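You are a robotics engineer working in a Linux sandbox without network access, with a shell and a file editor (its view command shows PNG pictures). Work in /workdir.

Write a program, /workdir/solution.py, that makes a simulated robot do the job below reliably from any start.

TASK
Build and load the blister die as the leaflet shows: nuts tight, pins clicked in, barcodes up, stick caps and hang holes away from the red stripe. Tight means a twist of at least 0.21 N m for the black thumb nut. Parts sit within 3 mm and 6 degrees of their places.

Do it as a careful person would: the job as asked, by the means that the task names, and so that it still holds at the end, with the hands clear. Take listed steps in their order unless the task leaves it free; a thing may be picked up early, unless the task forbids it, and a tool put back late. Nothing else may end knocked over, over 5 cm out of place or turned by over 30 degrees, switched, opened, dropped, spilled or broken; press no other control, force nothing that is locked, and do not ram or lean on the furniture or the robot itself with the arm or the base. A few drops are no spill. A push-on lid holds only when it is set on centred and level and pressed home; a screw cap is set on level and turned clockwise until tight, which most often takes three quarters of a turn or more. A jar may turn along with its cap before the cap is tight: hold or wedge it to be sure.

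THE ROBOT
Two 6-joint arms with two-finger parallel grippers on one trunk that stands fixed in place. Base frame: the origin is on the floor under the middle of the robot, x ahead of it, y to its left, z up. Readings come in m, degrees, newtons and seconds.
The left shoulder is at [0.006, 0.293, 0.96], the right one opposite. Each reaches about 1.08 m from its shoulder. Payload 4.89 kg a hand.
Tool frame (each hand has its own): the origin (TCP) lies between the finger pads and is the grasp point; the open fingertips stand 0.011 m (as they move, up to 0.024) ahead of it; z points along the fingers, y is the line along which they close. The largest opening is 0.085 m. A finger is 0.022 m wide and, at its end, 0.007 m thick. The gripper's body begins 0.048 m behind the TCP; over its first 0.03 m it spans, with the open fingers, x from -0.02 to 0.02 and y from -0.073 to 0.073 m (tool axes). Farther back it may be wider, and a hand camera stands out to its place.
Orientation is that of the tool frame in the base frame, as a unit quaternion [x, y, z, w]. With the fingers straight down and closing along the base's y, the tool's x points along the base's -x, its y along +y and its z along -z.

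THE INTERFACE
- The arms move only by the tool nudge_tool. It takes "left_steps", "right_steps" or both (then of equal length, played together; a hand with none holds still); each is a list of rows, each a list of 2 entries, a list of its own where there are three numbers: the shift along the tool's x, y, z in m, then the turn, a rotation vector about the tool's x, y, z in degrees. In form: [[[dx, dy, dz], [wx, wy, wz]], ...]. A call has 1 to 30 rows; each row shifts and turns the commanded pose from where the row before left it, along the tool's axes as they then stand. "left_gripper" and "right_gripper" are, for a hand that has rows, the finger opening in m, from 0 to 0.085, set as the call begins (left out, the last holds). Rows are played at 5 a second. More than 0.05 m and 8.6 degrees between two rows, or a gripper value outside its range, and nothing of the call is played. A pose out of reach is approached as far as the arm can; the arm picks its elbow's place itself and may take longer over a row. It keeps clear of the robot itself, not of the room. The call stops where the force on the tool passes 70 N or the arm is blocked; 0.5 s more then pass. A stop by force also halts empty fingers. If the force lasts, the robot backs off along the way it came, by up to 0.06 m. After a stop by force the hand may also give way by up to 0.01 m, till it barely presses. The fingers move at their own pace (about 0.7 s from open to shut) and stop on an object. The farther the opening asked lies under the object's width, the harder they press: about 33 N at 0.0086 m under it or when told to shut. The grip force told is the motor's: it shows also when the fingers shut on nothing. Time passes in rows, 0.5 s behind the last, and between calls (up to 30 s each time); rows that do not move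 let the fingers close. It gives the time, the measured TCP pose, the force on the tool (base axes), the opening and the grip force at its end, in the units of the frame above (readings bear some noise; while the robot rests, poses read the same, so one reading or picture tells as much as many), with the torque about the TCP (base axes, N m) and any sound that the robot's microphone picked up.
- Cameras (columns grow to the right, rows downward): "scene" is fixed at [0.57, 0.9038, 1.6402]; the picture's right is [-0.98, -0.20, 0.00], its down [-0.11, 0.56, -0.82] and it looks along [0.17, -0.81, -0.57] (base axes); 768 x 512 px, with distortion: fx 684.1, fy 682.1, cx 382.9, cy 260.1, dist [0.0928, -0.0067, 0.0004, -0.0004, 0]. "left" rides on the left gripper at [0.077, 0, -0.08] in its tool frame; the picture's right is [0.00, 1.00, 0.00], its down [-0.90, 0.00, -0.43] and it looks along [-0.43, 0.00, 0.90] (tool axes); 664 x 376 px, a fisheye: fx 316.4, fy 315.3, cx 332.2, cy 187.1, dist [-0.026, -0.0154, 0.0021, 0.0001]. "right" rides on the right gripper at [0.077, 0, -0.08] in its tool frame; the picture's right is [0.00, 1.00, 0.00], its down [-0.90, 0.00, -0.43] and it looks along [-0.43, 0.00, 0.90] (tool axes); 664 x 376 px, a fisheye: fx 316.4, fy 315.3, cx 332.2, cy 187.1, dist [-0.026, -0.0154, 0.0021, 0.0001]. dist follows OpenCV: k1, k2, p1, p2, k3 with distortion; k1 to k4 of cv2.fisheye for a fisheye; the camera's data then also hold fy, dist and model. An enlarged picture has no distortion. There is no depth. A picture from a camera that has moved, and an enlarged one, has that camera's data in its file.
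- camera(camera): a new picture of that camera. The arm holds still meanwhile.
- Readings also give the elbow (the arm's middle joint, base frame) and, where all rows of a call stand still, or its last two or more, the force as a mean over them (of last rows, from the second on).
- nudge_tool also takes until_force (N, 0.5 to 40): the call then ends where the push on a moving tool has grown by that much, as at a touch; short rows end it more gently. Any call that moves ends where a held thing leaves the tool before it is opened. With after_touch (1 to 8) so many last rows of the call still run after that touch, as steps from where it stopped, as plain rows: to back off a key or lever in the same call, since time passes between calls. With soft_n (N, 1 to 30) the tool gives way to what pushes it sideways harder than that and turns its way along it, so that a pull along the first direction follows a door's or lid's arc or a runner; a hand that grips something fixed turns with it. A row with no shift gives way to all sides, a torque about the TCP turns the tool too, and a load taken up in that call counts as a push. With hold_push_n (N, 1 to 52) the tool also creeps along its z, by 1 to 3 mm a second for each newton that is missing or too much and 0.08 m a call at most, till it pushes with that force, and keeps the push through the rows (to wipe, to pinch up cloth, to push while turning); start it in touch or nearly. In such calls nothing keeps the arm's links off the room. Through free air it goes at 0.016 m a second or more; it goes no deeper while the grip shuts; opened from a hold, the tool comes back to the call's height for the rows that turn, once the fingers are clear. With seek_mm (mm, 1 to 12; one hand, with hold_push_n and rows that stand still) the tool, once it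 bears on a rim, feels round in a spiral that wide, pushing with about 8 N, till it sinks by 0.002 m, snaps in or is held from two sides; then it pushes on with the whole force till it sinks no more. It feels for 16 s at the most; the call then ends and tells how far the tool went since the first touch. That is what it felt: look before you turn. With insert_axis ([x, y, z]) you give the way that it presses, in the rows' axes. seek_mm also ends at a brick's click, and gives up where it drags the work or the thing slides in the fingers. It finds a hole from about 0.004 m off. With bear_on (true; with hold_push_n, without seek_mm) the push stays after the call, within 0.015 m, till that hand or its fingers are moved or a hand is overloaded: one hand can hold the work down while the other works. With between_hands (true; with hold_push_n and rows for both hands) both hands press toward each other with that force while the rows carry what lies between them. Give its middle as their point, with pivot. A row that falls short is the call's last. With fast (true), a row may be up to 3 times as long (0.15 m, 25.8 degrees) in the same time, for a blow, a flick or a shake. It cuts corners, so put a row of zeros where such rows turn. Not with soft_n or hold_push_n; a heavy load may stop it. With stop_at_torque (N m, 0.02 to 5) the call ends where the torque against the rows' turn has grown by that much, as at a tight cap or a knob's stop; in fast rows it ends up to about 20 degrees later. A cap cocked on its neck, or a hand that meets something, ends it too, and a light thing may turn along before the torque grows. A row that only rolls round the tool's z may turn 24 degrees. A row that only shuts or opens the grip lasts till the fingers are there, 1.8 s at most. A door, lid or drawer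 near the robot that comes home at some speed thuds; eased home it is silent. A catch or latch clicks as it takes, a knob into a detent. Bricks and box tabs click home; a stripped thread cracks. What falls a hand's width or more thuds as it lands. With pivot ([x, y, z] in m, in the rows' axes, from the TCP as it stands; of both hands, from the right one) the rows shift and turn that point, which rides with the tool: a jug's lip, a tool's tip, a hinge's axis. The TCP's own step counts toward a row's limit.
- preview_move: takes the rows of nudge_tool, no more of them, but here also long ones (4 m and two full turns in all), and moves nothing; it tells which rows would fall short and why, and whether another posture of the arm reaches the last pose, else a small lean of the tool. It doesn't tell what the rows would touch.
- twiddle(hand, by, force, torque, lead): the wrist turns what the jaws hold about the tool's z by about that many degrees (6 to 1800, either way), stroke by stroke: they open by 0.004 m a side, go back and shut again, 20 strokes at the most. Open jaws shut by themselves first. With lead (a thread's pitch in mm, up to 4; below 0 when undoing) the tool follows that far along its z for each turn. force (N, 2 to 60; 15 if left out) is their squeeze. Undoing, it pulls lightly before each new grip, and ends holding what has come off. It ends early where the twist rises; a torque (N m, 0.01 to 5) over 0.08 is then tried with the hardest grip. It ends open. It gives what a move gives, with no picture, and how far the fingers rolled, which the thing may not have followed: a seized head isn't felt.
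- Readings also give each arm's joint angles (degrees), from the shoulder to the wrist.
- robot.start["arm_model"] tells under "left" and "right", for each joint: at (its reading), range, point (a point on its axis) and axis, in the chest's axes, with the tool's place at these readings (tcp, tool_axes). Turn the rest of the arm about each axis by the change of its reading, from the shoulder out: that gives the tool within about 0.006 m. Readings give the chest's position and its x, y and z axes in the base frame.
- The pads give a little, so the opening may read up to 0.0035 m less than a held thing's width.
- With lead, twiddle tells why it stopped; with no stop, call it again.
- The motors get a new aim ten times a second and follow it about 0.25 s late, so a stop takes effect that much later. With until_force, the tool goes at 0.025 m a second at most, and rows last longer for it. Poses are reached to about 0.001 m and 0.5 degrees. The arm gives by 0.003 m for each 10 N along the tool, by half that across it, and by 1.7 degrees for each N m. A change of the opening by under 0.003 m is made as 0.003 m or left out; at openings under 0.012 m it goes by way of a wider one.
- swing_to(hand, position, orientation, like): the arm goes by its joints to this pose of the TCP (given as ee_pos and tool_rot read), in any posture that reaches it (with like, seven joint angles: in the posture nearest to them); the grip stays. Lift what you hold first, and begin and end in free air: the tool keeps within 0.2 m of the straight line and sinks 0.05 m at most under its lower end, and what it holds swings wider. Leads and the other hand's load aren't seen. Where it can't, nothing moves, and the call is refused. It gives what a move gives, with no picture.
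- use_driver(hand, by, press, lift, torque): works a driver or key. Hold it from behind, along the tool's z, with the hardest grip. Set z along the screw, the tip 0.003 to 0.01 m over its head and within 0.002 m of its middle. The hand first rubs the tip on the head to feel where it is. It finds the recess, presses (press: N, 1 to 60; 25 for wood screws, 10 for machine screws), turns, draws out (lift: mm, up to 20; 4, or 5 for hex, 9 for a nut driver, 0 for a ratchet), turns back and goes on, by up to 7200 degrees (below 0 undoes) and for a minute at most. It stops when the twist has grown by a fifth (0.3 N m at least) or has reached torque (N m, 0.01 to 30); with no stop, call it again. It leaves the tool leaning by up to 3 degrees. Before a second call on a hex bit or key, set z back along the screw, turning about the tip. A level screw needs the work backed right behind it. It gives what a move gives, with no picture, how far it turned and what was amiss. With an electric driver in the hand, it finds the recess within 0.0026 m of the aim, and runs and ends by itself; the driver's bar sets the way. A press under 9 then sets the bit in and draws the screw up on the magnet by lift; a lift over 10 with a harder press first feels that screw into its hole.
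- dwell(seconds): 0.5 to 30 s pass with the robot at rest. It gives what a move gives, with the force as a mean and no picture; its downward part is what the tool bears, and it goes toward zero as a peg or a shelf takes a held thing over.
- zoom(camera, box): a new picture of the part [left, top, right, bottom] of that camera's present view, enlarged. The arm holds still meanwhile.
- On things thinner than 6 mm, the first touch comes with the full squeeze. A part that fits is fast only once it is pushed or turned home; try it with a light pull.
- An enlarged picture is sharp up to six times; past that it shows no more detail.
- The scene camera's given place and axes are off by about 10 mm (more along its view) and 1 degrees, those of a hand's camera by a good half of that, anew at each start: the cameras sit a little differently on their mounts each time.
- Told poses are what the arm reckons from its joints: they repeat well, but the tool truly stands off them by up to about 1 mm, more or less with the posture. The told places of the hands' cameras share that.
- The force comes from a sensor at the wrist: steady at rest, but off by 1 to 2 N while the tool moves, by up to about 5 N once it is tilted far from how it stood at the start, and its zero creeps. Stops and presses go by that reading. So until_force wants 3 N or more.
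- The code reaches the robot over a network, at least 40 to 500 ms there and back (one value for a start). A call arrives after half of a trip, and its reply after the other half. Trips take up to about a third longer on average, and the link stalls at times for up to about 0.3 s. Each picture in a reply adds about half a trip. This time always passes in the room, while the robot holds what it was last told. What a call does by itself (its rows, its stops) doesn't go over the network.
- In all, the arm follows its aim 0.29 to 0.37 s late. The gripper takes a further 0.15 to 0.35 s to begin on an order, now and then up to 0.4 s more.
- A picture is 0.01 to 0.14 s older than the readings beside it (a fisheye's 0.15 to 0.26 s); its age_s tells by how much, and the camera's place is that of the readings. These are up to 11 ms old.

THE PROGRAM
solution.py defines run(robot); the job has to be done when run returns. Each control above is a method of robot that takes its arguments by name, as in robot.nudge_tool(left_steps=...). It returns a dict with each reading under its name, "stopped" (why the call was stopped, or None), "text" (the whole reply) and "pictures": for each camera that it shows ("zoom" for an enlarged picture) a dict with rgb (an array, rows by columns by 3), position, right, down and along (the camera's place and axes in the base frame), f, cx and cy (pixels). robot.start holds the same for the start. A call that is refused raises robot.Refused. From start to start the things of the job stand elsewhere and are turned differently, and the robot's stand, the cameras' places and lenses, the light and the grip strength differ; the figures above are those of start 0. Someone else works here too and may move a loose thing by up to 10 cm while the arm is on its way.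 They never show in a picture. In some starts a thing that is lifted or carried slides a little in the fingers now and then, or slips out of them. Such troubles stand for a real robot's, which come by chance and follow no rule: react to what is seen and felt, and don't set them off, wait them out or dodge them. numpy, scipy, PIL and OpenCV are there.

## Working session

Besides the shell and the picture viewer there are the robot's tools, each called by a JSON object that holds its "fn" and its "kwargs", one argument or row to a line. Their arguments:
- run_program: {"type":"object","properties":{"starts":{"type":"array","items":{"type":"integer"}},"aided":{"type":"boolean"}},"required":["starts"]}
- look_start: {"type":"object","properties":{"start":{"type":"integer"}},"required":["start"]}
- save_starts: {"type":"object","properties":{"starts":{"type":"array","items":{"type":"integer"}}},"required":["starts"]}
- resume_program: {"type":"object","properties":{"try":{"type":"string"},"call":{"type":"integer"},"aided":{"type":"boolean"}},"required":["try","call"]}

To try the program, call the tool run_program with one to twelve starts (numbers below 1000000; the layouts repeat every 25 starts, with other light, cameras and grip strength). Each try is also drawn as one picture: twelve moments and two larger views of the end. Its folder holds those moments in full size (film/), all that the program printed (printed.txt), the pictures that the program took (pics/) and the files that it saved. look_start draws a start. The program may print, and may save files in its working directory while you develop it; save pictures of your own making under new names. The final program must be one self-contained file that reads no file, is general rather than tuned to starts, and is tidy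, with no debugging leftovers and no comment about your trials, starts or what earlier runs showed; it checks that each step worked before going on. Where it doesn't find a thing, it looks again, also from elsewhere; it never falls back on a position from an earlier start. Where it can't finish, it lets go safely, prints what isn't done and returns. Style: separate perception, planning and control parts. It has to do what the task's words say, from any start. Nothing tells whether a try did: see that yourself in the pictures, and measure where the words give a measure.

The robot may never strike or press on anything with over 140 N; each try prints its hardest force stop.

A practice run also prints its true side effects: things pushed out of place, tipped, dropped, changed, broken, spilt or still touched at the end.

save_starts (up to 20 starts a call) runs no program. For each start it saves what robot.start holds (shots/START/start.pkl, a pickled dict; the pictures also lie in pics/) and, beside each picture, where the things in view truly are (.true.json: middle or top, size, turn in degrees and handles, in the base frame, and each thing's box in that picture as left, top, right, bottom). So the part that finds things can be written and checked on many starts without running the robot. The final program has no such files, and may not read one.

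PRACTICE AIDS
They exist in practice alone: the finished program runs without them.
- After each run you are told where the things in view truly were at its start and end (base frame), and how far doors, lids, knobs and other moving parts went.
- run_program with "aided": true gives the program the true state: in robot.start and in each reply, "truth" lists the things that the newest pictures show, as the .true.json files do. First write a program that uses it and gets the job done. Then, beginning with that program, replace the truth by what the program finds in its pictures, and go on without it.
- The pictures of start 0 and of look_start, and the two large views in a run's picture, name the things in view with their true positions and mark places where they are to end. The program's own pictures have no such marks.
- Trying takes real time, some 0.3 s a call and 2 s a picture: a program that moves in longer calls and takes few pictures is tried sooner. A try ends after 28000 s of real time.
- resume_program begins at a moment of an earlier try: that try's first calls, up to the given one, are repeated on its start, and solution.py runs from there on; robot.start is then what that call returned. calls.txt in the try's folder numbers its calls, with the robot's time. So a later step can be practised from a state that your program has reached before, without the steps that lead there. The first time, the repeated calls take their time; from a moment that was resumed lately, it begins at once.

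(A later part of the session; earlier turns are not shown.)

```bash
cd /workdir/dev; cat src/00_header.py src/10_geometry.py src/20_camera.py src/30_fit.py
```

```text
"""Builds and loads the blister die.

The file has five parts: geometry, perception, planning, control and the job.
Lengths are in metres and angles in degrees, in the robot's base frame.
"""
from dataclasses import dataclass, field, replace
from itertools import count, islice, product

import cv2
import numpy as np
from scipy import ndimage
from scipy.optimize import least_squares
from scipy.spatial.transform import Rotation


# ----------------------------------------------------------------------------
# Geometry
# ----------------------------------------------------------------------------

MM = 0.001
TABLE = 0.740
UP = np.array([0.0, 0.0, 1.0])
HAND_DOWN = np.diag([-1.0, 1.0, -1.0])


def vec(*values):
    return np.array(values, float)


def mm(*values):
    return vec(*values) * MM


def unit(v):
    return v / np.linalg.norm(v)


def cross(a, b):
    return vec(a[1] * b[2] - a[2] * b[1], a[2] * b[0] - a[0] * b[2], a[0] * b[1] - a[1] * b[0])


def wrap(angle, period=360.0):
    return (angle + period / 2) % period - period / 2


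def heading(angle):
    return vec(np.cos(np.radians(angle)), np.sin(np.radians(angle)), 0.0)


def bearing(v):
    return float(np.degrees(np.arctan2(v[1], v[0])))


def turn(rotvec):
    return Rotation.from_rotvec(rotvec, degrees=True).as_matrix()


def turn_of(R):
    return Rotation.from_matrix(R).as_rotvec(degrees=True)


def spin(angle):
    return turn(UP * angle)


@dataclass(frozen=True, eq=False)
class Pose:
    """A rigid placement; `a @ b` chains two, and `a(points)` maps points."""
    p: np.ndarray
    R: np.ndarray

    @staticmethod
    def level(x, y, z, yaw=0.0):
        return Pose(vec(x, y, z), spin(yaw))

    def __matmul__(self, other):
        return Pose(self.p + self.R @ other.p, self.R @ other.R)

    def __call__(self, points):
        return np.asarray(points) @ self.R.T + self.p

    @property
    def inv(self):
        return Pose(-self.R.T @ self.p, self.R.T)

    @property
    def yaw(self):
        return bearing(self.R[:, 0])

    @property
    def lean(self):
        return float(np.degrees(np.arccos(min(1.0, abs(self.R[2, 2])))))

    @property
    def levelled(self):
        return Pose.level(*self.p, self.yaw)

    def shifted(self, shift):
        return Pose(self.p + shift, self.R)

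    def raised(self, height):
        return self.shifted(UP * height)

    def at_height(self, z):
        return self.raised(z - self.p[2])

    def backed(self, distance):
        return self.shifted(-distance * self.R[:, 2])

    def gap(self, other):
        """Distance and angle to another pose."""
        return np.linalg.norm(self.p - other.p), np.linalg.norm(turn_of(self.R.T @ other.R))


def hand_pose(p, yaw=0.0, tilt=0.0):
    """Fingers down, the camera behind the heading `yaw`, the fingertips swung ahead by `tilt`."""
    return Pose(np.asarray(p, float), spin(yaw) @ turn(vec(0, -tilt, 0)) @ HAND_DOWN)


def box_corners(low, high):
    return np.array([[x, y, z] for x in (low[0], high[0]) for y in (low[1], high[1]) for z in (low[2], high[2])])


@dataclass(frozen=True, eq=False)
class Solid:
    """A body made of boxes, each with its middle, its axes and its half sizes."""
    middles: np.ndarray
    axes: np.ndarray
    halves: np.ndarray

    @staticmethod
    def of(*boxes):
        """From boxes that are given by their low and high corners."""
        low, high = np.moveaxis(np.array(boxes, float).reshape(-1, 2, 3), 1, 0)
        return Solid((low + high) / 2, np.tile(np.eye(3), (len(low), 1, 1)), np.abs(high - low) / 2)

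    @staticmethod
    def union(solids):
        solids = [Solid.of(), *solids]
        return Solid(*(np.concatenate([getattr(s, name) for s in solids]) for name in ("middles", "axes", "halves")))

    def at(self, pose):
        return Solid(pose(self.middles), pose.R @ self.axes, self.halves)

    def grown(self, margin):
        return Solid(self.middles, self.axes, self.halves + margin)

    def near(self, point, radius):
        kept = np.linalg.norm(self.middles - point, axis=1) - np.linalg.norm(self.halves, axis=1) < radius
        return Solid(self.middles[kept], self.axes[kept], self.halves[kept])

    @property
    def corners(self):
        local = self.halves[:, None] * box_corners(-np.ones(3), np.ones(3))
        return (local @ self.axes.swapaxes(1, 2) + self.middles[:, None]).reshape(-1, 3)

    def distance(self, points):
        """How far each point lies outside the body."""
        local = np.einsum("bij,...bi->...bj", self.axes, np.asarray(points)[..., None, :] - self.middles)
        return (np.abs(local) - self.halves).max(-1).min(-1, initial=1.0)

    def hides(self, points, eye):
        """Whether the body stands between each point and the eye."""
        lines = eye - points
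        lines /= np.linalg.norm(lines, axis=-1, keepdims=True)
        rays = points[..., None, :] + np.arange(2 * MM, 80 * MM, 3 * MM)[:, None] * lines[..., None, :]
        return self.distance(rays).min(-1) < 0

    def top(self, point):
        """The height of the body's top under a point; that of the table where it has none."""
        heights = np.arange(TABLE + 0.5 * MM, TABLE + 80 * MM, MM)
        inside = self.distance(point * vec(1, 1, 0) + np.outer(heights, UP)) < 0
        return heights[inside].max(initial=TABLE - 0.5 * MM) + 0.5 * MM

    def clearance(self, other):
        """The gap to another body by separating axes; negative where they overlap."""
        apart = other.middles[None] - self.middles[:, None]
        spans = [np.einsum("bij,bj->bi", np.abs(s.axes), s.halves) for s in (self, other)]
        rough = (np.abs(apart) - spans[0][:, None] - spans[1][None]).max(-1)
        a, b = np.nonzero(rough < 0.03)
        mine, theirs = self.axes[a].swapaxes(1, 2), other.axes[b].swapaxes(1, 2)
        crossed = np.cross(mine[:, :, None], theirs[:, None]).reshape(-1, 9, 3)
        crossed /= np.maximum(np.linalg.norm(crossed, axis=2, keepdims=True), 1e-6)
        ways = np.concatenate([mine, theirs, crossed], 1)
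        gaps = (np.abs(ways @ apart[a, b][..., None]) - np.abs(ways @ self.axes[a]) @ self.halves[a][..., None]
                - np.abs(ways @ other.axes[b]) @ other.halves[b][..., None])[..., 0]
        gaps[np.linalg.norm(ways, axis=2) < 0.5] = -1.0
        return float(gaps.max(1, initial=-1.0).min(initial=0.03))


def fingertip(opening):
    """How far the fingertips stand ahead of the tool centre point; they swing on links."""
    return -0.0329 + np.sqrt(0.0572 ** 2 - (opening / 2 - 0.0053) ** 2)


HAND_BOXES_IN_VIEW = 8


def hand_boxes(opening, margin=0.0):
    """The hand as boxes (low and high corner) in the tool frame: fingers first, then body, camera and wrist."""
    inner, tip = opening / 2, fingertip(opening)
    finger = [((-0.011, inner, tip - 0.038), (0.011, inner + 0.0075, tip)),
              ((-0.0075, inner + 0.007, tip - 0.040), (0.0075, inner + 0.0135, tip - 0.006)),
              ((-0.0135, max(0.0, inner - 0.003), tip - 0.058), (0.0135, inner + 0.029, tip - 0.040)),
              ((-0.0195, 0.0, -0.095), (0.0195, min(0.073, 0.055 + 0.45 * inner), tip - 0.058))]
    boxes = [(vec(*low), vec(*high)) for low, high in finger]
    boxes += [(vec(low[0], -high[1], low[2]), vec(high[0], -low[1], high[2])) for low, high in finger]
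    boxes += [(vec(-0.038, -0.040, -0.30), vec(0.038, 0.040, -0.085)),
              (vec(0.038, -0.020, -0.125), vec(0.103, 0.020, -0.072)),
              (vec(-0.060, -0.018, -0.125), vec(-0.038, 0.018, -0.078))]
    return [(low - margin, high + margin) for low, high in boxes]


# ----------------------------------------------------------------------------
# Perception: pictures
# ----------------------------------------------------------------------------

def contrast(a, b):
    return (a - b) / (a + b + 16.0)


# Each cue: how it is got from red, green and blue, and the least fall over two pixels that counts as an edge.
CUES = {
    "red": (lambda r, g, b: contrast(r, g), 0.02),
    "yellow": (lambda r, g, b: contrast((r + g) / 2, b), 0.03),
    "light": (lambda r, g, b: np.log(r + g + b + 40.0), 0.04),
    "white": (lambda r, g, b: np.log(np.minimum(r, b) + 14.0), 0.04),
}


def sample(image, pixels):
    pixels = pixels.astype(np.float32)
    return cv2.remap(image, pixels[..., 0], pixels[..., 1], cv2.INTER_LINEAR, borderMode=cv2.BORDER_REPLICATE)


class Picture:
    """An enlarged (pinhole) hand-camera picture, with the place it was taken from."""

    def __init__(self, data, lens, opening):
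        self.rgb = data["rgb"]
        self.f, self.centre = data["f"], vec(data["cx"], data["cy"])
        self.lens, self.opening = lens, opening
        self.tool = Lens.told_pose(data) @ lens.told.inv
        self.cache = {}

    def cue(self, name):
        if name not in self.cache:
            smooth = cv2.GaussianBlur(self.rgb * self.lens.gains, (0, 0), max(0.7, self.f / 1400))
            self.cache[name] = CUES[name][0](*cv2.split(smooth))
        return self.cache[name]

    def shows(self, pixels):
        """Whether these pixels lie in the picture and aren't hidden by the hand."""
        if "clear" not in self.cache:
            clear = np.zeros(self.rgb.shape[:2], np.uint8)
            clear[2:-2, 2:-2] = 1
            for low, high in hand_boxes(self.opening, margin=1.5 * MM)[:HAND_BOXES_IN_VIEW]:
                corners = self.project(box_corners(low, high), self.lens.mount)
                cv2.fillConvexPoly(clear, cv2.convexHull(np.clip(corners, -3e4, 3e4).astype(np.int32)), 0)
            self.cache["clear"] = clear
        clear = self.cache["clear"]
        u, v = np.moveaxis(np.clip(np.rint(pixels), 0, vec(*clear.shape[::-1]) - 1).astype(int), -1, 0)
        return clear[v, u] > 0

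    @property
    def pose(self):
        return self.tool @ self.lens.mount

    def project(self, points, pose=None):
        q = (pose or self.pose).inv(points)
        return q[..., :2] / np.maximum(q[..., 2:], 1e-4) * self.f + self.centre

    def on_plane(self, pixels, z):
        pixels = (np.asarray(pixels, float) - self.centre) / self.f
        pose = self.pose
        rays = np.concatenate([pixels, np.ones_like(pixels[..., :1])], -1) @ pose.R.T
        return pose.p + rays * ((z - pose.p[2]) / rays[..., 2:])


class Lens:
    """A hand camera: its told mount, the mount found by calibration, its colour cast and its fisheye."""
    MAT_COLOUR = vec(0.755, 1.0, 0.80)

    def __init__(self, start, side):
        data, model = start["pictures"][side], start["arm_model"][side]
        axes = Rotation.from_matrix(np.array(model["tool_axes"]).T).as_matrix()
        self.told = Pose(np.array(start[side + "_ee_pos"]), axes).inv @ self.told_pose(data)
        self.mount, self.gains = self.told, np.ones(3, np.float32)
        self.focal, self.centre = vec(data["f"], data["fy"]), vec(data["cx"], data["cy"])
        self.dist, self.size = np.asarray(data["dist"]), vec(*data["rgb"].shape[1::-1])

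    @staticmethod
    def told_pose(data):
        axes = np.stack([data["right"], data["down"], data["along"]], 1)
        return Pose(np.array(data["position"]), Rotation.from_matrix(axes).as_matrix())

    def balance(self, picture):
        """Takes the colour cast from a picture that mostly shows the green mat."""
        colours = cv2.blur(picture.rgb, (5, 5))[60:420:4, 40:-40:4].reshape(-1, 3) + 1.0
        ratios = colours / colours[:, 1:2]
        greener = ratios[ratios[:, 0] <= np.median(ratios[:, 0])]
        self.gains = (self.MAT_COLOUR / np.median(greener, 0)).astype(np.float32)

    def box_round(self, tool, points, least=56):
        """The square part of the fisheye view that shows `points` when the hand is at `tool`."""
        q = (tool @ self.mount).inv(np.atleast_2d(points))
        r = np.maximum(np.hypot(q[:, 0], q[:, 1]), 1e-9)
        theta = np.arctan2(r, q[:, 2])
        bent = theta * np.polyval([*self.dist[::-1], 1.0], theta ** 2)
        pixels = q[:, :2] * (bent / r)[:, None] * self.focal + self.centre
        low, high = pixels.min(0), pixels.max(0)
        half = np.minimum(max((high - low).max(), least), self.size) / 2
        middle = np.clip((low + high) / 2, half, self.size - half)
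        return [int(round(v)) for v in (*(middle - half), *(middle + half))]


# ----------------------------------------------------------------------------
# Perception: fitting a part's edges to pictures
# ----------------------------------------------------------------------------

@dataclass
class Edges:
    """Points on edges, each with its edge's direction and the way out of the side where `cue` is high."""
    cue: str
    points: np.ndarray
    along: np.ndarray
    outward: np.ndarray


def line_edges(cue, a, b, outward, step=2 * MM, trim=1 * MM):
    length = np.linalg.norm(b - a)
    places = np.linspace(trim, length - trim, max(3, int(length / step)))[:, None]
    along = np.tile(unit(b - a), (len(places), 1))
    return Edges(cue, a + places * along, along, np.tile(outward, (len(places), 1)))


def rectangle_edges(cue, middle, size, step=2 * MM, inward=False):
    """A level rectangle with the cue high inside it, or outside if `inward`."""
    x, y = vec(size[0] / 2, 0, 0), vec(0, size[1] / 2, 0)
    return [line_edges(cue, middle + out - side, middle + out + side, unit(out) * (-1 if inward else 1),
                       min(step, np.linalg.norm(side) / 4))
            for out, side in ((x, y), (-x, y), (y, x), (-y, x))]


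def circle_edges(cue, middle, radius, samples=24, inward=False):
    angles = np.arange(samples) * 2 * np.pi / samples
    out = np.stack([np.cos(angles), np.sin(angles), 0 * angles], 1)
    return Edges(cue, middle + radius * out, np.cross(UP, out), -out if inward else out)


def flank_edges(cue, start, end, radius, eye):
    """The two sides of a cylinder round the x axis, as seen from `eye`."""
    middle, half = np.arctan2(eye[2], eye[1]), np.arccos(min(1.0, radius / np.hypot(eye[1], eye[2])))
    sides = [vec(0, np.cos(middle + a), np.sin(middle + a)) for a in (-half, half)]
    return [line_edges(cue, vec(start, 0, 0) + radius * out, vec(end, 0, 0) + radius * out, out) for out in sides]


def band_edges(cue, place, radius, eye, samples=16):
    """The near side of a ring round the x axis, where the cue falls along x."""
    angles = np.arctan2(eye[2], eye[1]) + np.linspace(-1.0, 1.0, samples)
    out = np.stack([0 * angles, np.cos(angles), np.sin(angles)], 1)
    ahead = np.tile(vec(1, 0, 0), (samples, 1))
    return Edges(cue, place * ahead + radius * out, np.cross(ahead, out), ahead)


def silhouette(cue, corners, eye, step=2 * MM, inward=False):
    """The outline of the convex solid with these corners, as seen from `eye`."""
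    middle = corners.mean(0)
    view = unit(middle - eye)
    across = np.linalg.svd(view[None])[2][1:]
    flat = (corners - eye) @ across.T / ((corners - eye) @ view)[:, None]
    ring = corners[cv2.convexHull(flat.astype(np.float32), returnPoints=False)[:, 0]]
    sides = np.roll(ring, -1, 0) - ring
    ends = np.cumsum(np.linalg.norm(np.cross(sides, view), axis=1))
    places = np.arange(step / 2, ends[-1], step)
    side = np.searchsorted(ends, places)
    points = ring[side] + sides[side] * (1 - (ends[side] - places) / np.diff(ends, prepend=0)[side])[:, None]
    along = sides[side] / np.linalg.norm(sides[side], axis=1, keepdims=True)
    outward = np.cross(along, view)
    outward *= np.sign(((points - middle) * outward).sum(1, keepdims=True))
    return Edges(cue, points, along, -outward if inward else outward)


def turned_corners(profile, samples=32):
    """Corners of a solid of revolution about the x axis; `profile` lists (place, radius) in mm."""
    angles = np.arange(samples) * 2 * np.pi / samples
    rings = [np.stack([np.full(samples, place), r * np.cos(angles), r * np.sin(angles)], 1) for place, r in profile]
    return np.concatenate(rings) * MM


@dataclass
class Matches:
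    """Model points with the picture lines on which their edges were found."""
    picture: Picture
    points: np.ndarray
    normals: np.ndarray
    offsets: np.ndarray
    found: np.ndarray

    def misses(self, pose, camera=None):
        """How far, in pixels, the model at `pose` lies from the edges found."""
        pixels = self.picture.project(pose(self.points[self.found]), camera)
        return (pixels * self.normals[self.found]).sum(1) - self.offsets[self.found]


def match_edges(picture, pose, edges, search):
    """Looks across each edge, `search` metres either way, for the steepest fall of its cue."""
    depth = picture.pose.inv(pose.p)[2]
    reach = int(np.clip(search * picture.f / max(depth, 0.05), 3, 80)) + 2
    steps = np.arange(-reach, reach + 1, dtype=float)
    rows = []
    for edge in edges:
        pixels = picture.project(pose(edge.points))
        along = picture.project(pose(edge.points + 1e-4 * edge.along)) - pixels
        along /= np.maximum(np.linalg.norm(along, axis=1, keepdims=True), 1e-9)
        normals = along[:, ::-1] * vec(1, -1)
        out = picture.project(pose(edge.points + 1e-4 * edge.outward)) - pixels
        normals *= np.where((normals * out).sum(1) < 0, -1, 1)[:, None]
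        seen = picture.shows(pixels)
        if not seen.any():
            continue
        pixels, normals, along = pixels[seen], normals[seen], along[seen]
        track = pixels[:, None] + steps[None, :, None] * normals[:, None]
        image, least = picture.cue(edge.cue), CUES[edge.cue][1]
        profile = sum(sample(image, track + side * along[:, None]) for side in (-1.5, 0, 1.5)) / 3
        fall = (profile[:, :-2] - profile[:, 2:]) * picture.shows(track[:, 1:-1])
        best = np.argmax((fall * (1 - 0.5 * (steps[1:-1] / reach) ** 2))[:, 1:-1], 1) + 1
        before, peak, after = (fall[np.arange(len(best)), best + k] for k in (-1, 0, 1))
        shift = np.clip(0.5 * (before - after) / np.minimum(before - 2 * peak + after, -1e-9), -1, 1)
        offsets = (pixels * normals).sum(1) + steps[best + 1] + shift
        rows.append((edge.points[seen], normals, offsets, peak > least / max(1.0, picture.f / 1200)))
    if not rows:
        return Matches(picture, np.zeros((0, 3)), np.zeros((0, 2)), np.zeros(0), np.zeros(0, bool))
    return Matches(picture, *(np.concatenate(column) for column in zip(*rows)))


def robust_solve(misses, unknowns, scale, prior=None):
    """Gauss-Newton on `misses(x)` that gives little weight to those beyond `scale`."""
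    x, step = np.zeros(unknowns), 0.01
    prior = np.diag(1e-3 + (np.zeros(unknowns) if prior is None else np.asarray(prior)))
    base = misses(x)
    slopes = np.stack([(misses(step * e) - base) / step for e in np.eye(unknowns)], 1)
    for width in scale * vec(3, 2, 1.5, 1, 1, 1):
        now = base + slopes @ x
        weighted = slopes / (1 + (now / width) ** 2)[:, None] ** 2
        x = x - np.linalg.solve(weighted.T @ slopes + prior, weighted.T @ now + prior @ x)
    return x


LEVEL = np.eye(6)[[0, 1, 5]]
LEVEL_ANY_HEIGHT = np.eye(6)[[0, 1, 2, 5]]
SHIFT_LEVEL = np.eye(6)[[0, 1]]
IN_THE_GRIP = np.eye(6)[[0, 2, 4]]
ANY_WAY = np.eye(6)


def nudged(pose, change):
    """The pose after a shift (mm) and a turn (degrees) in its own axes."""
    return pose @ Pose(change[:3] * MM, turn(change[3:]))


def fit_edges(pictures, pose, outline, freedom=LEVEL, search=6 * MM, tolerance=0.6 * MM):
    """Moves `pose` within `freedom` till `outline(eye)` lies on the pictures' edges.

    Returns the pose and the share of the visible outline that was found there."""
    share = 0.0
    for width in np.geomspace(search, 1.0 * MM, 5):
        matches = [match_edges(p, pose, outline(pose.inv(p.pose.p)), width) for p in pictures]
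        scales = [m.picture.pose.inv(pose.p)[2] / m.picture.f / MM for m in matches]
        if sum(m.found.sum() for m in matches) < 4 * len(freedom):
            return pose, 0.0

        def misses(x, start=pose):
            moved = nudged(start, x @ freedom)
            return np.concatenate([m.misses(moved) * s for m, s in zip(matches, scales)])

        x = robust_solve(misses, len(freedom), 0.45 * width / MM, np.full(len(freedom), 0.02))
        share = (np.abs(misses(x)) < max(tolerance / MM, 1.7 * max(scales))).sum() / sum(len(m.found) for m in matches)
        pose = nudged(pose, x @ freedom)
    return pose, share


def calibrate(lens, pictures, pose, outline):
    """Finds the camera's true mount from pictures of one level part; returns the part's pose and the misfit."""
    misfit = np.inf
    matches = []
    for picture in pictures:
        place, share = fit_edges([picture], pose, outline, LEVEL, 16 * MM)
        place, share = fit_edges([picture], place, outline, LEVEL_ANY_HEIGHT, 5 * MM)
        if share > 0.6:
            matches.append(match_edges(picture, place, outline(place.inv(picture.pose.p)), 1.5 * MM))
    if len(matches) < 4:
        return pose, misfit
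    for scale in (30.0, 4.0, 1.0, 0.7):
        def misses(x):
            mount, place = nudged(lens.mount, x[:6]), nudged(pose, x[6:] @ LEVEL)
            return np.concatenate([m.misses(place, m.picture.tool @ mount) for m in matches])

        x = robust_solve(misses, 9, scale)
        misfit = float(np.percentile(np.abs(misses(x)), 80))
        lens.mount, pose = nudged(lens.mount, x[:6]), nudged(pose, x[6:] @ LEVEL)
    return pose, misfit
```

```bash
cd /workdir/dev; cat src/35_parts.py src/40_find.py
```

```text
# ----------------------------------------------------------------------------
# Perception: what the die and its parts look like
#
# The die's origin lies on the base plate, midway between the studs; its x axis points away from the red stripe,
# and so does each part's in the finished die. Flat parts have their origin in the middle of the top face, round
# ones on their axis. A pin's x axis runs from the shank to the tip, its origin is at the shoulder.
# ----------------------------------------------------------------------------

STUDS = [mm(0, -104, 0), mm(0, 104, 0)]
NESTS = [mm(0, -35.8, 0), mm(0, 35.8, 0)]
PIN_HOLES = [mm(81.8, -35.8, 0), mm(81.8, 35.8, 0), mm(45, 0, 0),
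             mm(-45, -71.6, 0), mm(-45, 0, 0), mm(-45, 71.6, 0)]
RACK_HOLES = [mm(-155.55, y, 0) for y in range(-90, 91, 36)]

PIN_UPRIGHT = Pose(mm(0, 0, 0), turn(vec(0, -90, 0)))
PIN_HEAD = turned_corners([(0, 5.9), (12.5, 5.9), (18.8, 3.2)])
PIN_SHANK = turned_corners([(-8, 1.6), (-6, 2.7), (0, 2.7)])


def die_outline(eye):
    plate = rectangle_edges("red", mm(5.7, 0, -0.6), mm(180, 236), 5 * MM)
    holes = [circle_edges("light", hole, 3.25 * MM, 12, inward=True) for hole in RACK_HOLES]
    rack = [line_edges("red", mm(-175.5, -109, 0), mm(-175.5, 109, 0), vec(-1, 0, 0), 5 * MM)] * int(eye[0] > -0.17)
    return rectangle_edges("red", mm(-77.5, 0, 0.45), mm(6.4, 119.5)) + plate[:1] + plate[2:] + holes + rack


def board_outline(eye):
    edges = rectangle_edges("red", mm(-79, 0, 0), mm(5.9, 120.2), 4 * MM)
    for nest in NESTS:
        edges += rectangle_edges("red", nest, mm(134.4, 50.7), 4 * MM)
    edges += [circle_edges("light", hole, 4.3 * MM, 16, inward=True) for hole in STUDS]
    return edges + [circle_edges("light", hole, 3.05 * MM, 8, inward=True) for hole in PIN_HOLES]


def riser_outline(eye):
    return ([silhouette("red", box_corners(mm(-75, -12.2, -24), mm(75, 12.2, 0)), eye, 4 * MM)]
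            + [circle_edges("light", mm(x, 0, 0), 4.3 * MM, 20, inward=True) for x in (-55, 0, 55)])


def nut_outline(eye):
    return [circle_edges("light", mm(0, 0, 0), 6.2 * MM, 32), circle_edges("red", mm(0, 0, 0), 13.8 * MM, 32)]


def pin_outline(eye):
    shank = silhouette("red", PIN_SHANK, eye, 1 * MM)
    bare = shank.points[:, 0] < min(-1.0 * MM, -5.9 * MM * eye[0] / np.hypot(eye[1], eye[2]))
    return [silhouette("yellow", PIN_HEAD, eye, 1.7 * MM), silhouette("red", PIN_HEAD, eye, 1.9 * MM),
            Edges("red", shank.points[bare], shank.along[bare], shank.outward[bare])]


def blister_outline(eye):
    return (rectangle_edges("white", mm(0, 0, 0), mm(134, 50), 4 * MM)
            + rectangle_edges("red", mm(0, 0, 0), mm(134.4, 50.4), 8 * MM))


def stick_outline(eye):
    return (flank_edges("yellow", -19 * MM, 20 * MM, 12.5 * MM, eye)
            + flank_edges("red", 26 * MM, 51 * MM, 11.6 * MM, eye)
            + flank_edges("white", -51 * MM, -39 * MM, 12.3 * MM, eye)
            + [band_edges("yellow", 20.7 * MM, 12.4 * MM, eye), band_edges("light", 24 * MM, 11.8 * MM, eye)])


def card_outline(eye):
    edge = rectangle_edges("white", mm(0, 0, 0), mm(150.5, 58.5), 3 * MM)
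    band = rectangle_edges("yellow", mm(50.4, 0, 0), mm(18, 56), 2 * MM)
    return edge + band[:2]


def standing_pin_outline(eye):
    head = PIN_HEAD @ PIN_UPRIGHT.R.T
    return [silhouette("yellow", head, eye, 1.2 * MM)]


def round_solid(low, high, radius):
    """An upright cylinder, made of three boxes."""
    slat = Solid.of((vec(-0.87 * radius, -radius / 2, low), vec(0.87 * radius, radius / 2, high)))
    return Solid.union(slat.at(Pose.level(0, 0, 0, yaw)) for yaw in (0, 60, 120))


@dataclass(frozen=True)
class Patch:
    """The patch of colour that gives a part away: its middle, length and width in mm, and the way it runs."""
    colour: str
    middle: tuple
    length: float
    width: float
    yaw: float = 0.0


@dataclass(frozen=True, eq=False)
class Kind:
    name: str
    count: int
    outline: object
    solid: Solid
    height: float               # of the origin over the surface that the part lies on
    period: float               # the turn about z after which it is the same; 0 if it is round
    patch: Patch = None
    perch: Solid = None         # the block that it is laid out on, if any
    rolls: bool = False
    small: bool = False
    good: float = 0.62          # the least share of its outline that has to be found


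DIE = Kind("base plate", 1, die_outline, Solid.union(
    [Solid.of((mm(-84.5, -118, -12), mm(96, 118, 0)), (mm(-12, -137, -12), mm(12, 137, -4)),
              (mm(-176, -109.5, -12), mm(-135.5, 109.5, 0)))]
    + [Solid.of((at + mm(-4, -4, 0), at + mm(4, 4, 45)), (at + mm(-59, -4, 0), at + mm(59, 4, 9))) for at in STUDS]),
    12 * MM, 360, Patch("red", (-77.5, 0, 0), 120, 6, 90), good=0.45)
BOARD = Kind("nest board", 1, board_outline, Solid.of(
    (mm(-84, -118, -10), mm(96, -53.8, 0)), (mm(-84, -17.8, -10), mm(96, 17.8, 0)),
    (mm(-84, 53.8, -10), mm(96, 118, 0)), (mm(-84, -118, -10), mm(-60, 118, 0)), (mm(60, -118, -10), mm(96, 118, 0))),
    10 * MM, 360, Patch("red", (-79, 0, 0), 120, 6, 90), perch=Solid.of((mm(-84, -118, -30), mm(96, 118, -10))))
RISER = Kind("riser bar", 2, riser_outline, Solid.of((mm(-75, -12, -24), mm(75, 12, 0))),
             24 * MM, 180, Patch("brown", (0, 0, -6), 150, 30), good=0.68)
CARD = Kind("card", 2, card_outline, Solid.of((mm(-75, -29, -1), mm(75, 29, 0))),
            0.7 * MM, 360, Patch("yellow", (50.4, 0, 0), 58, 18, 90),
            perch=Solid.of((mm(-60, -22, -18.7), mm(60, 22, -0.7))), good=0.7)
BLISTER = Kind("blister", 2, blister_outline, Solid.of(
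    (mm(-67, -25, -1), mm(67, 25, 0)), (mm(-58, -17, -31), mm(58, 17, 0))), 31 * MM, 180, good=0.75)
STICK = Kind("glue stick", 2, stick_outline, Solid.of((mm(-52.5, -12, -12), mm(52.5, 12, 12))),
             12 * MM, 360, Patch("yellow", (-3, 0, 7), 47, 24), rolls=True)
NUT = Kind("thumb nut", 2, nut_outline, round_solid(-16 * MM, 0.0, 14 * MM),
           16 * MM, 0, Patch("yellow", (0, 0, 0), 11, 11), small=True)
PIN = Kind("guide pin", 6, pin_outline, Solid.of(
    (mm(0, -6, -6), mm(13, 6, 6)), (mm(13, -4.5, -4.5), mm(19, 4.5, 4.5)), (mm(-8, -3, -3), mm(0, 3, 3))),
    6 * MM, 360, Patch("yellow", (8.5, 0, 0), 18, 11), rolls=True, small=True)
STANDING_PIN = Kind("standing guide pin", 6, standing_pin_outline, round_solid(0.0, 19 * MM, 6 * MM),
                    0.0, 0, small=True, good=0.5)
LOOSE_KINDS = [BOARD, RISER, CARD, STICK, BLISTER, NUT, PIN]

# ----------------------------------------------------------------------------
# Perception: finding parts in a picture
# ----------------------------------------------------------------------------

# Each colour: its masks from the red and yellow cues, a loose one and a strict one.
COLOURS = {
    "red": lambda red, yellow: [red > 0.26],
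    "brown": lambda red, yellow: [(red > least) & (red < 0.3) & (yellow < most)
                                  for least, most in ((0.05, 0.16), (0.08, 0.23))],
    "yellow": lambda red, yellow: [(yellow > least) & (red < 0.24) for least in (0.17, 0.32)],
}


def colour_patches(picture, colour):
    """The pixels of each patch of one colour."""
    key = colour + " patches"
    if key not in picture.cache:
        picture.cache[key] = []
        for mask in COLOURS[colour](picture.cue("red"), picture.cue("yellow")):
            labels, _ = ndimage.label(cv2.morphologyEx(mask.astype(np.uint8), cv2.MORPH_CLOSE, np.ones((3, 3))))
            for label, box in enumerate(ndimage.find_objects(labels), 1):
                pixels = np.argwhere(labels[box] == label)[:, ::-1] + (box[1].start, box[0].start)
                if len(pixels) > 20:
                    picture.cache[key].append(pixels[::1 + len(pixels) // 2000])
    return picture.cache[key]


def patch_guesses(picture, kind, z):
    """For each patch that may be the kind's, the poses at height `z` that would put it there."""
    patch = kind.patch
    for pixels in colour_patches(picture, patch.colour):
        points = picture.on_plane(pixels, z + patch.middle[2] * MM)
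        spread, axes = np.linalg.eigh(np.cov(points[:, :2].T))
        width, length = np.sqrt(12 * np.maximum(spread, 0)) / MM
        if 0.5 < length / patch.length < 1.6 and 0.5 < width / patch.width < 1.8:
            yaws = {0: [0], 180: [0], 360: [0, 180]}[kind.period] + ([60, 120, 240, 300] if kind is PIN else [])
            unseen = (patch.length - length) / 2 * MM * vec(*axes[:, 1], 0)
            middles = points.mean(0) + np.outer([0, -1, 1] if patch.length - length > 12 else [0], unseen)
            yield [Pose(middle, spin(bearing(axes[:, 1]) - patch.yaw + yaw)) @ Pose.level(*-mm(*patch.middle))
                   for middle in middles for yaw in yaws]


def rectangle_guesses(picture, kind, z, cell=2 * MM, half=170):
    """Places where a pale rectangle of the kind's size may lie, from a top view that is turned step by step."""
    middle = picture.on_plane(picture.centre + vec(0, -60), z)
    a, b = np.rint(kind.solid.halves[0, :2] / cell).astype(int)
    grid = np.stack([*np.mgrid[-half:half, -half:half], np.zeros((2 * half, 2 * half))], -1) * cell
    pixels = picture.project(middle + grid)
    view = sample(cv2.blur(picture.cue("white"), (3, 3)), pixels)
    peaks = []
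    for yaw in range(0, 180, 3):
        turned = cv2.warpAffine(view, cv2.getRotationMatrix2D((half, half), -yaw, 1), view.shape)
        rise = [np.tanh(12 * np.gradient(turned, axis=axis)) for axis in (0, 1)]
        ends, sides = cv2.blur(rise[0], (2 * b, 1)), cv2.blur(rise[1], (1, 2 * a))
        edges = np.stack([np.roll(ends, a, 0), -np.roll(ends, -a, 0), np.roll(sides, b, 1), -np.roll(sides, -b, 1)])
        score = edges.mean(0) + 0.5 * edges.min(0)
        for i, j in np.argwhere((score > 0.55) & (score == cv2.dilate(score, np.ones((15, 15))))):
            peaks.append((score[i, j], Pose(middle, spin(yaw)) @ Pose.level(*grid[i, j])))
    kept = []
    for _, pose in sorted(peaks, key=lambda peak: -peak[0]):
        if all(pose.gap(other)[0] > 30 * MM for other in kept):
            kept.append(pose)
    return [[pose] for pose in kept[:6]]


def in_sight(picture, kind, pose):
    """The share of a part's outline that lies in the picture and isn't hidden by the hand."""
    points = np.concatenate([edges.points for edges in kind.outline(pose.inv(picture.pose.p))])
    return picture.shows(picture.project(pose(points))).mean()


def fit_part(pictures, kind, pose, search=6 * MM, freedom=LEVEL):
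    """Fits a part near `pose`; returns its pose and how well it fits, from 0 to 1."""
    if kind.period == 0:
        freedom = freedom[freedom[:, 5] == 0]
    pose, share = fit_edges(pictures, pose, kind.outline, freedom, search)
    return pose, share * min(1.0, max(in_sight(picture, kind, pose) for picture in pictures) / 0.55)


def find_parts(picture, kind, z, allowed):
    """The poses and fits of all parts of a kind that lie level at height `z` and at `allowed` places."""
    found = []
    for guesses in (patch_guesses if kind.patch else rectangle_guesses)(picture, kind, z):
        guesses = [guess for guess in guesses if allowed(guess)]
        if guesses and all(pose.gap(guess)[0] > 7 * MM for pose, _ in found for guess in guesses):
            fits = [fit_part([picture], kind, guess, (3 if kind.small else 8) * MM) for guess in guesses]
            pose, share = max(fits, key=lambda fit: fit[1])
            if share > kind.good:
                found.append((pose, share))
    return found


def refit(picture, kind, pose):
    """Fits a part near where it was last seen; a pin may turn out to lie the other way round."""
    guesses = [pose, pose @ Pose.level(17 * MM, 0, 0, 180)] if kind is PIN else [pose]
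    fits = [fit_part([picture], kind, guess, (4 if kind.small else 6) * MM) for guess in guesses]
    return max(fits, key=lambda fit: fit[1])


def find_die(picture):
    """The base plate's rough pose in a picture from a camera that isn't calibrated yet, or None."""
    best, least = None, 0.6
    for guesses in patch_guesses(picture, DIE, TABLE + DIE.height):
        for guess in guesses:
            pose, _ = fit_edges([picture], guess, DIE.outline, LEVEL, 16 * MM)
            _, share = fit_part([picture], DIE, pose, 5 * MM, LEVEL_ANY_HEIGHT)
            if share > least:
                best, least = pose, share
    return best
```

```bash
cd /workdir/dev; cat src/45_world.py src/50_kin.py src/55_grips.py
```

```text
# ----------------------------------------------------------------------------
# Perception: what is known about the table
# ----------------------------------------------------------------------------

@dataclass(eq=False)
class Part:
    kind: Kind
    pose: Pose
    grain: float = 0.0          # the size of a pixel in the sharpest look at it
    state: str = "loose"        # or "held", "racked", "home"

    @property
    def solid(self):
        return self.kind.solid.at(self.pose)


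class World:
    """The die, the fixed things round it and the parts seen so far."""
    WORK_AREA = (mm(-240, -640, -100), mm(235, 540, 100))
    TABLE_TOP = (mm(-240, -800, -70), mm(700, 800, -12))

    def __init__(self, die):
        self.die, self.parts, self.lost = die, [], {}
        self.table = Solid.of(self.TABLE_TOP).at(die)
        self.fixtures = [DIE.solid.at(die)]
        self.backdrop = self.walls([170 * MM], [0.0], 600 * MM)

    def standing(self, without=None):
        """All that stands on the table."""
        parts = [part.solid for part in self.parts if part is not without and part.state != "held"]
        return Solid.union([*self.fixtures, *parts])

    def obstacles(self, without=None):
        return Solid.union([self.backdrop, self.standing(without)])

    def room(self):
        return Solid.union([self.table, self.obstacles()])

    def loose(self, kind):
        return [part for part in self.parts if part.kind is kind and part.state == "loose"]

    def missing(self, kind):
        kinds = (PIN, STANDING_PIN) if kind is PIN else (kind,)
        return kind.count - sum(part.kind in kinds for part in self.parts)

    def forget(self, part):
        self.parts = [other for other in self.parts if other is not part]
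        self.lost[PIN if part.kind is STANDING_PIN else part.kind] = part.pose.p

    def hidden(self, picture, point, without=None):
        """Whether a known thing stands at this point or between it and the camera."""
        ray = point + np.arange(2 * MM, 80 * MM, 3 * MM)[:, None] * unit(picture.pose.p - point)
        return self.standing(without).distance(ray).min() < 0.5 * MM

    @staticmethod
    def grain(picture, pose):
        """The size of a pixel on the table at that place, as far as it shows detail."""
        line = picture.pose.p - pose.p
        return np.linalg.norm(line) / picture.f / unit(line)[2]

    def observe(self, picture):
        """Brings the loose parts up to date with a picture."""
        for kind in LOOSE_KINDS:
            for part in self.loose(kind):
                self.follow(picture, part)
        for kind in LOOSE_KINDS:
            finds = [find for z in self.heights(kind)
                     for find in find_parts(picture, kind, z, lambda guess: self.may_lie(picture, kind, guess))]
            for pose, _ in sorted(finds, key=lambda find: -find[1]):
                if self.may_lie(picture, kind, pose):
                    self.add(Part(kind, pose, self.grain(picture, pose)))

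    @staticmethod
    def heights(kind):
        perched = [TABLE - (kind.perch.middles - kind.perch.halves)[0, 2]] if kind.perch else []
        return perched + [TABLE + kind.height]

    def may_lie(self, picture, kind, pose):
        middle = pose(kind.solid.middles[0] * vec(1, 1, 0))
        if Solid.of(self.WORK_AREA).at(self.die).distance(middle) > 0 or self.grain(picture, pose) > 1.6 * MM:
            return False
        if kind.small and (self.hidden(picture, middle) or in_sight(picture, kind, pose) < 0.95):
            return False
        if any(part.solid.grown(mm(0, 0, 30)).clearance(kind.solid.at(pose)) < -4 * MM for part in self.loose(kind)):
            return False
        others = Solid.union([DIE.solid.at(self.die), *(part.solid for part in self.parts
                                                        if kind.small or not part.kind.small)])
        return kind.solid.at(pose).clearance(others) > -4 * MM

    def add(self, part):
        """Takes in a newly seen part; small ones that it covers were a mistake."""
        self.parts = [other for other in self.parts
                      if other.state != "loose" or other.solid.clearance(part.solid) > -4 * MM] + [part]
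        if part.kind.perch and part.pose.p[2] > TABLE + part.kind.height + 10 * MM:
            if Solid.union(self.fixtures).distance(part.pose.raised(-14 * MM).p) > 0:
                self.fixtures.append(part.kind.perch.at(part.pose))

    def follow(self, picture, part):
        """Refines a part that the picture shows well, or forgets it if it is no longer there."""
        kind, grain = part.kind, self.grain(picture, part.pose)
        if (grain > 1.2 * MM or in_sight(picture, kind, part.pose) < (0.98 if kind.small else 0.7)
                or self.hidden(picture, part.pose.p, part)):
            return
        pose, share = refit(picture, kind, part.pose)
        if share > kind.good:
            if grain < 1.3 * part.grain or pose.gap(part.pose)[0] > 4 * grain + 2 * MM:
                part.pose, part.grain = pose, grain
        elif grain < 1.3 * part.grain or share < 0.4:
            self.forget(part)

    def map_backdrop(self, pictures):
        """Marks what stands behind the parts: in each strip, all beyond the farthest bit of bare mat."""
        ahead, across = np.arange(100, 340, 4) * MM, np.arange(-520, 520, 10) * MM
        grid = self.die(np.stack([*np.meshgrid(ahead, across), np.full((len(across), len(ahead)), -12 * MM)], -1))
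        free = np.zeros(grid.shape[:2], bool)
        for picture in pictures:
            pixels = picture.project(grid)
            green = picture.shows(pixels) & (sample(picture.cue("red"), pixels) < -0.06)
            free |= ndimage.binary_opening(green, np.ones((2, 3)))
        for part in self.parts:
            free |= part.solid.distance(grid * vec(1, 1, 0) + UP * part.pose.p[2]) < 15 * MM
        feet = np.where(free, ahead, ahead[0]).max(1).reshape(-1, 4).min(1)
        self.backdrop = self.walls(feet, across.reshape(-1, 4).mean(1), 40 * MM)

    def walls(self, feet, places, width):
        """Strips of wall that lean back from these places on the table."""
        wall = Solid.of((vec(0, -width / 2, 0), vec(0.2, width / 2, 0.3)))
        return Solid.union(wall.at(self.die @ Pose(vec(foot, y, -DIE.height), turn(vec(0, 18, 0))))
                           for foot, y in zip(feet, places))

# ----------------------------------------------------------------------------
# Planning: reach
# ----------------------------------------------------------------------------

class Reach:
    """Closed-form reach of one arm."""
    STRETCH, FOLD, ROLL_LIMIT, WRIST_BEND = 0.817, 0.25, 175.0, 0.42
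    WRIST_ASIDE, WRIST_AHEAD, TOOL_LENGTH = 0.134, 0.100, 0.242
    HOUSINGS = Solid.of((mm(-160, -42, -42), mm(50, 42, 42)), (mm(-145, -60, -45), mm(-55, 190, 45)))

    def __init__(self, start, side):
        self.sign = 1.0 if side == "right" else -1.0
        self.base = np.array(start["arm_model"][side]["point"][0]) + start["chest position"]

    def wrist(self, tool):
        """The wrist's middle, the direction of the link that leads to it, and the arm's bearing."""
        middle = tool.p - self.TOOL_LENGTH * tool.R[:, 2]
        aside = np.degrees(np.arcsin(min(1.0, self.WRIST_ASIDE / np.hypot(*(middle - self.base)[:2]))))
        swing = bearing(middle - self.base) - self.sign * aside
        return middle, unit(cross(tool.R[:, 2], heading(swing + 90))), swing

    def solve(self, tool):
        """Shoulder-to-forearm-end distance, the wrist's roll (counter-clockwise from above), the arm's bearing."""
        middle, link, swing = self.wrist(tool)
        line, ahead = middle - self.WRIST_AHEAD * link - self.base, -tool.R[:, 0]
        roll = np.degrees(np.arctan2(cross(ahead, link) @ tool.R[:, 2], link @ ahead))
        return np.hypot(line @ heading(swing), line[2]), roll, swing

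    def with_wrist(self, body, tool):
        """A body that rides with the tool, set at that pose; with the wrist's housings if they come low."""
        if tool.lean < 35:
            return body.at(tool)
        middle, link, swing = self.wrist(tool)
        inward = -self.sign * heading(swing + 90)
        housings = self.HOUSINGS.at(Pose(middle, np.stack([link, inward, cross(link, inward)], 1)))
        return Solid.union([body.at(tool), housings])

    def margin(self, tool):
        """How far the pose lies inside the arm's reach; negative outside it, past the wrist's stop or straight."""
        stretch, roll, swing = self.solve(tool)
        bend = np.linalg.norm(cross(tool.R[:, 2], heading(swing + 90)))
        return min(self.STRETCH - stretch, stretch - self.FOLD, (self.ROLL_LIMIT - abs(roll)) * 2 * MM,
                   (bend - self.WRIST_BEND) * 0.2)

    def split(self, tool):
        """An orientation as a lean from straight down and a yaw that doesn't wrap at the wrist's stop."""
        axis = tool.R[:, 2]
        hinge = cross(-UP, axis)
        lean = hinge / max(np.linalg.norm(hinge), 1e-9) * np.degrees(np.arctan2(np.linalg.norm(hinge), -axis[2]))
        yaw = bearing((turn(-lean) @ tool.R @ HAND_DOWN)[:, 0])
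        _, roll, swing = self.solve(tool)
        return lean, swing + roll + wrap(yaw - swing - roll)

    def line(self, start, end, shift, angle):
        """Poses along a straight move in steps of at most this size, turning the way round that the wrist allows."""
        (lean0, yaw0), (lean1, yaw1) = self.split(start), self.split(end)
        least = max(start.gap(end)[0] / shift, np.hypot(np.linalg.norm(lean1 - lean0), yaw1 - yaw0) / angle)
        for steps in count(int(least) + 1):
            poses = [Pose(start.p + t * (end.p - start.p),
                          turn(lean0 + t * (lean1 - lean0)) @ spin(yaw0 + t * (yaw1 - yaw0)) @ HAND_DOWN)
                     for t in np.arange(1, steps + 1) / steps]
            if all(a.gap(b)[1] <= angle for a, b in zip([start] + poses, poses)):
                return poses

# ----------------------------------------------------------------------------
# Planning: grips
# ----------------------------------------------------------------------------

PLAY = 6 * MM                   # how much wider than a part the fingers stand before they shut and after they let go
HOVER = 60 * MM                 # how high over a grip the hand looks, and how far it then moves straight down and up
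LAST_LOOK = 25 * MM             # the height of its last look on the way down
CAMERA = mm(77, 0, -80)


@dataclass(frozen=True, eq=False)
class Grip:
    tool: Pose                  # in the part's frame
    width: float                # of the part between the pads
    shut: float                 # the opening asked for while it is held
    cost: float
    exact: bool = True          # otherwise it only serves to lay the part somewhere else
    grounded: bool = False      # whether the fingertips go down till they touch what the part lies on


def pinch(point, depth, width, yaw, tilt):
    """The tool pose whose pads are centred on a level line through `point` and reach `depth` below it."""
    side, slope = np.sign(tilt), np.radians(abs(tilt))
    chord = min(0.022 / np.cos(slope), depth / max(np.sin(slope) * np.cos(slope), 1e-9))
    top = vec(0.011 * side, 0, fingertip(width) - depth / np.cos(slope))
    on_pad = top + chord / 2 * vec(-side * np.cos(slope), 0, np.sin(slope))
    return hand_pose(point, yaw, tilt) @ Pose(-on_pad, np.eye(3))


def pinches(width, squeeze, points, depths, yaws, tilts, **traits):
    """Grips in all combinations; lengths are in mm, and each table maps its choices to their costs."""
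    return [Grip(pinch(mm(*point), depth * MM, width * MM, yaw, tilt), width * MM, (width - squeeze) * MM,
                 points[point] + depths[depth] + yaws[yaw] + tilts[tilt], **traits)
            for point, depth, yaw, tilt in product(points, depths, yaws, tilts)]


def pin_grips():
    """Grips that leave most of a pin's shank free, then those at any skew that get it away from a wall."""
    grips, depth = [], {5.9: 0}
    for grip in pinches(11.8, 11, {(0, 0, 0): 0}, depth, {180: 0}, {12: 0.2, 16: 0, 20: 0.2, 24: 0.8}, grounded=True):
        start = Solid.of(*hand_boxes(grip.width)[:1]).at(grip.tool).corners[:, 0].min()
        grips.append(replace(grip, tool=grip.tool.shifted(vec(-2.5 * MM - start, 0, 0))))
    corners = np.concatenate([PIN_HEAD, PIN_SHANK]) / MM
    for yaw in range(0, 360, 15):
        ahead, across = heading(yaw), heading(yaw + 90)
        low, high = (corners @ across).min(), (corners @ across).max()
        skew = abs(wrap(yaw, 180))
        middle = (low + high) / 2 * across + 5.4 * ahead[0] * ahead
        points = {tuple(middle + shift * ahead): 1 + abs(shift) / 4 + (2.5 if 0 < skew < 90 else skew / 60)
                  for shift in (0, -3, 3, -5.5, 5.5) + ((-8, 8) if skew < 50 else ())}
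        grips += pinches(high - low, high - low - 0.8, points, depth, {yaw: 0}, SLANTS, exact=False, grounded=True)
    return grips


EITHER_WAY = {0: 0, 180: 0}
SLANTS = {tilt: abs(tilt) / 20 for tilt in (0, 10, -10, 20, -20, 28, -30, -40)}
GRIPS = {
    RISER: pinches(24, 12, {(0, 0, -12): 0, (-20, 0, -12): 1.5, (20, 0, -12): 1.5}, {7: 0, -2: 2}, EITHER_WAY, SLANTS),
    BOARD: pinches(35.6, 12, {(7, 0, -5): 0}, {3.5: 0}, EITHER_WAY, SLANTS),
    NUT: pinches(28, 12, {(0, 0, -8): 0, (0, 0, -2): 2}, {4.5: 0}, {0: 0}, SLANTS),
    PIN: pin_grips(),
    STANDING_PIN: pinches(11.8, 11, {(0, 0, 8): 0}, {5: 0}, {0: 0}, SLANTS),
    STICK: pinches(24, 4, {(0, 0, 0): 0}, {3.5: 0}, EITHER_WAY, SLANTS),
    BLISTER: pinches(50, 4, {(0, 0, -0.5): 0, (-15, 0, -0.5): 1, (15, 0, -0.5): 1}, {4: 0}, EITHER_WAY, SLANTS),
    CARD: pinches(58, 2.5, {(0, 0, -0.3): 0, (-15, 0, -0.3): 1, (15, 0, -0.3): 1}, {4: 0}, EITHER_WAY, SLANTS),
}


def likenesses(kind, pose):
    """The poses at which a part looks as it does at `pose`, each with the cost of handling it that way."""
    if kind is STICK:
        return [(pose @ Pose(vec(0, 0, 0), turn(vec(roll, 0, 0))), abs(roll) / 14) for roll in (0, 10, -10, 20, -20)]
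    upright = kind.period == 0 or abs(pose.R[2, 0]) > 0.9
    return [(Pose(pose.p, spin(yaw) @ pose.R), 0.0) for yaw in range(0, 360, 12 if upright else kind.period)]


@dataclass(frozen=True, eq=False)
class Stance:
    """A grip on a part that stands at `pose`."""
    grip: Grip
    pose: Pose
    cost: float

    @property
    def tool(self):
        return self.pose @ self.grip.tool


class Site:
    """A place of a part, with the ways in which one arm can hold it there."""

    def __init__(self, reach, world, kind, pose, without=None, exact=False):
        self.reach, self.kind, self.pose = reach, kind, pose
        self.table, self.obstacles = world.table, world.obstacles(without).near(pose.p, 0.5)
        self.grips = sorted((grip for grip in GRIPS[kind] if grip.exact or not exact), key=lambda grip: grip.cost)
        self.poses, self.known = likenesses(kind, pose), {}

    def stance(self, grip):
        """The cheapest stance with this grip, or None."""
        if grip not in self.known:
            self.known[grip] = next(self.stances(grip), None)
        return self.known[grip]

    def stances(self, grip):
        """The stances with this grip from which the hand can rise, the cheapest first."""
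        hand, clear = Solid.of(*hand_boxes(grip.width + PLAY)), []
        for stance in sorted(self.within_reach(grip), key=lambda stance: stance.cost):
            while clear and clear[0].cost <= stance.cost:
                yield clear.pop(0)
            gap = self.gap(hand, stance)
            if gap > 0.8 * MM:
                blind = self.obstacles.hides(stance.pose.p + UP * 4 * MM, stance.tool.raised(LAST_LOOK)(CAMERA))
                clear.append(replace(stance, cost=stance.cost + max(0.0, 2 - gap / (3 * MM)) + 1.5 * blind))
                clear.sort(key=lambda stance: stance.cost)
        yield from clear

    def within_reach(self, grip):
        for pose, cost in self.poses:
            tool = pose @ grip.tool
            margin = min(self.reach.margin(tool), self.reach.margin(tool.raised(HOVER)))
            if margin > 3 * MM:
                roll = abs(self.reach.solve(tool)[1])
                yield Stance(grip, pose, cost + roll / 180 + max(0.0, 1 - margin / (25 * MM)))

    def gap(self, hand, stance):
        """The least gap to other things on the way up from a stance; 0 if the table is in the way."""
        hand, gap = self.reach.with_wrist(hand, stance.tool.raised(stance.grip.grounded * MM)), 1.0
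        if hand.clearance(self.table) < 0.8 * MM:
            return 0.0
        for rise in (0, HOVER / 3, HOVER):
            if gap > 0:
                gap = min(gap, hand.at(Pose(UP * rise, np.eye(3))).clearance(self.obstacles))
        return gap


@dataclass(frozen=True, eq=False)
class Transfer:
    """One arm takes a part at one site and sets it down at another."""
    pick: Stance
    place: Stance

    @property
    def cost(self):
        return self.pick.grip.cost + self.pick.cost + self.place.cost


def plan_transfer(source, target):
    """The cheapest transfer between two sites of one arm, or None."""
    best = None
    for grip in target.grips:
        if best and grip.cost >= best.cost:
            break
        first, second = sorted((source, target), key=lambda site: grip not in site.known)
        if first.stance(grip) and second.stance(grip):
            transfer = Transfer(source.stance(grip), target.stance(grip))
            if not best or transfer.cost < best.cost:
                best = transfer
    return best
```

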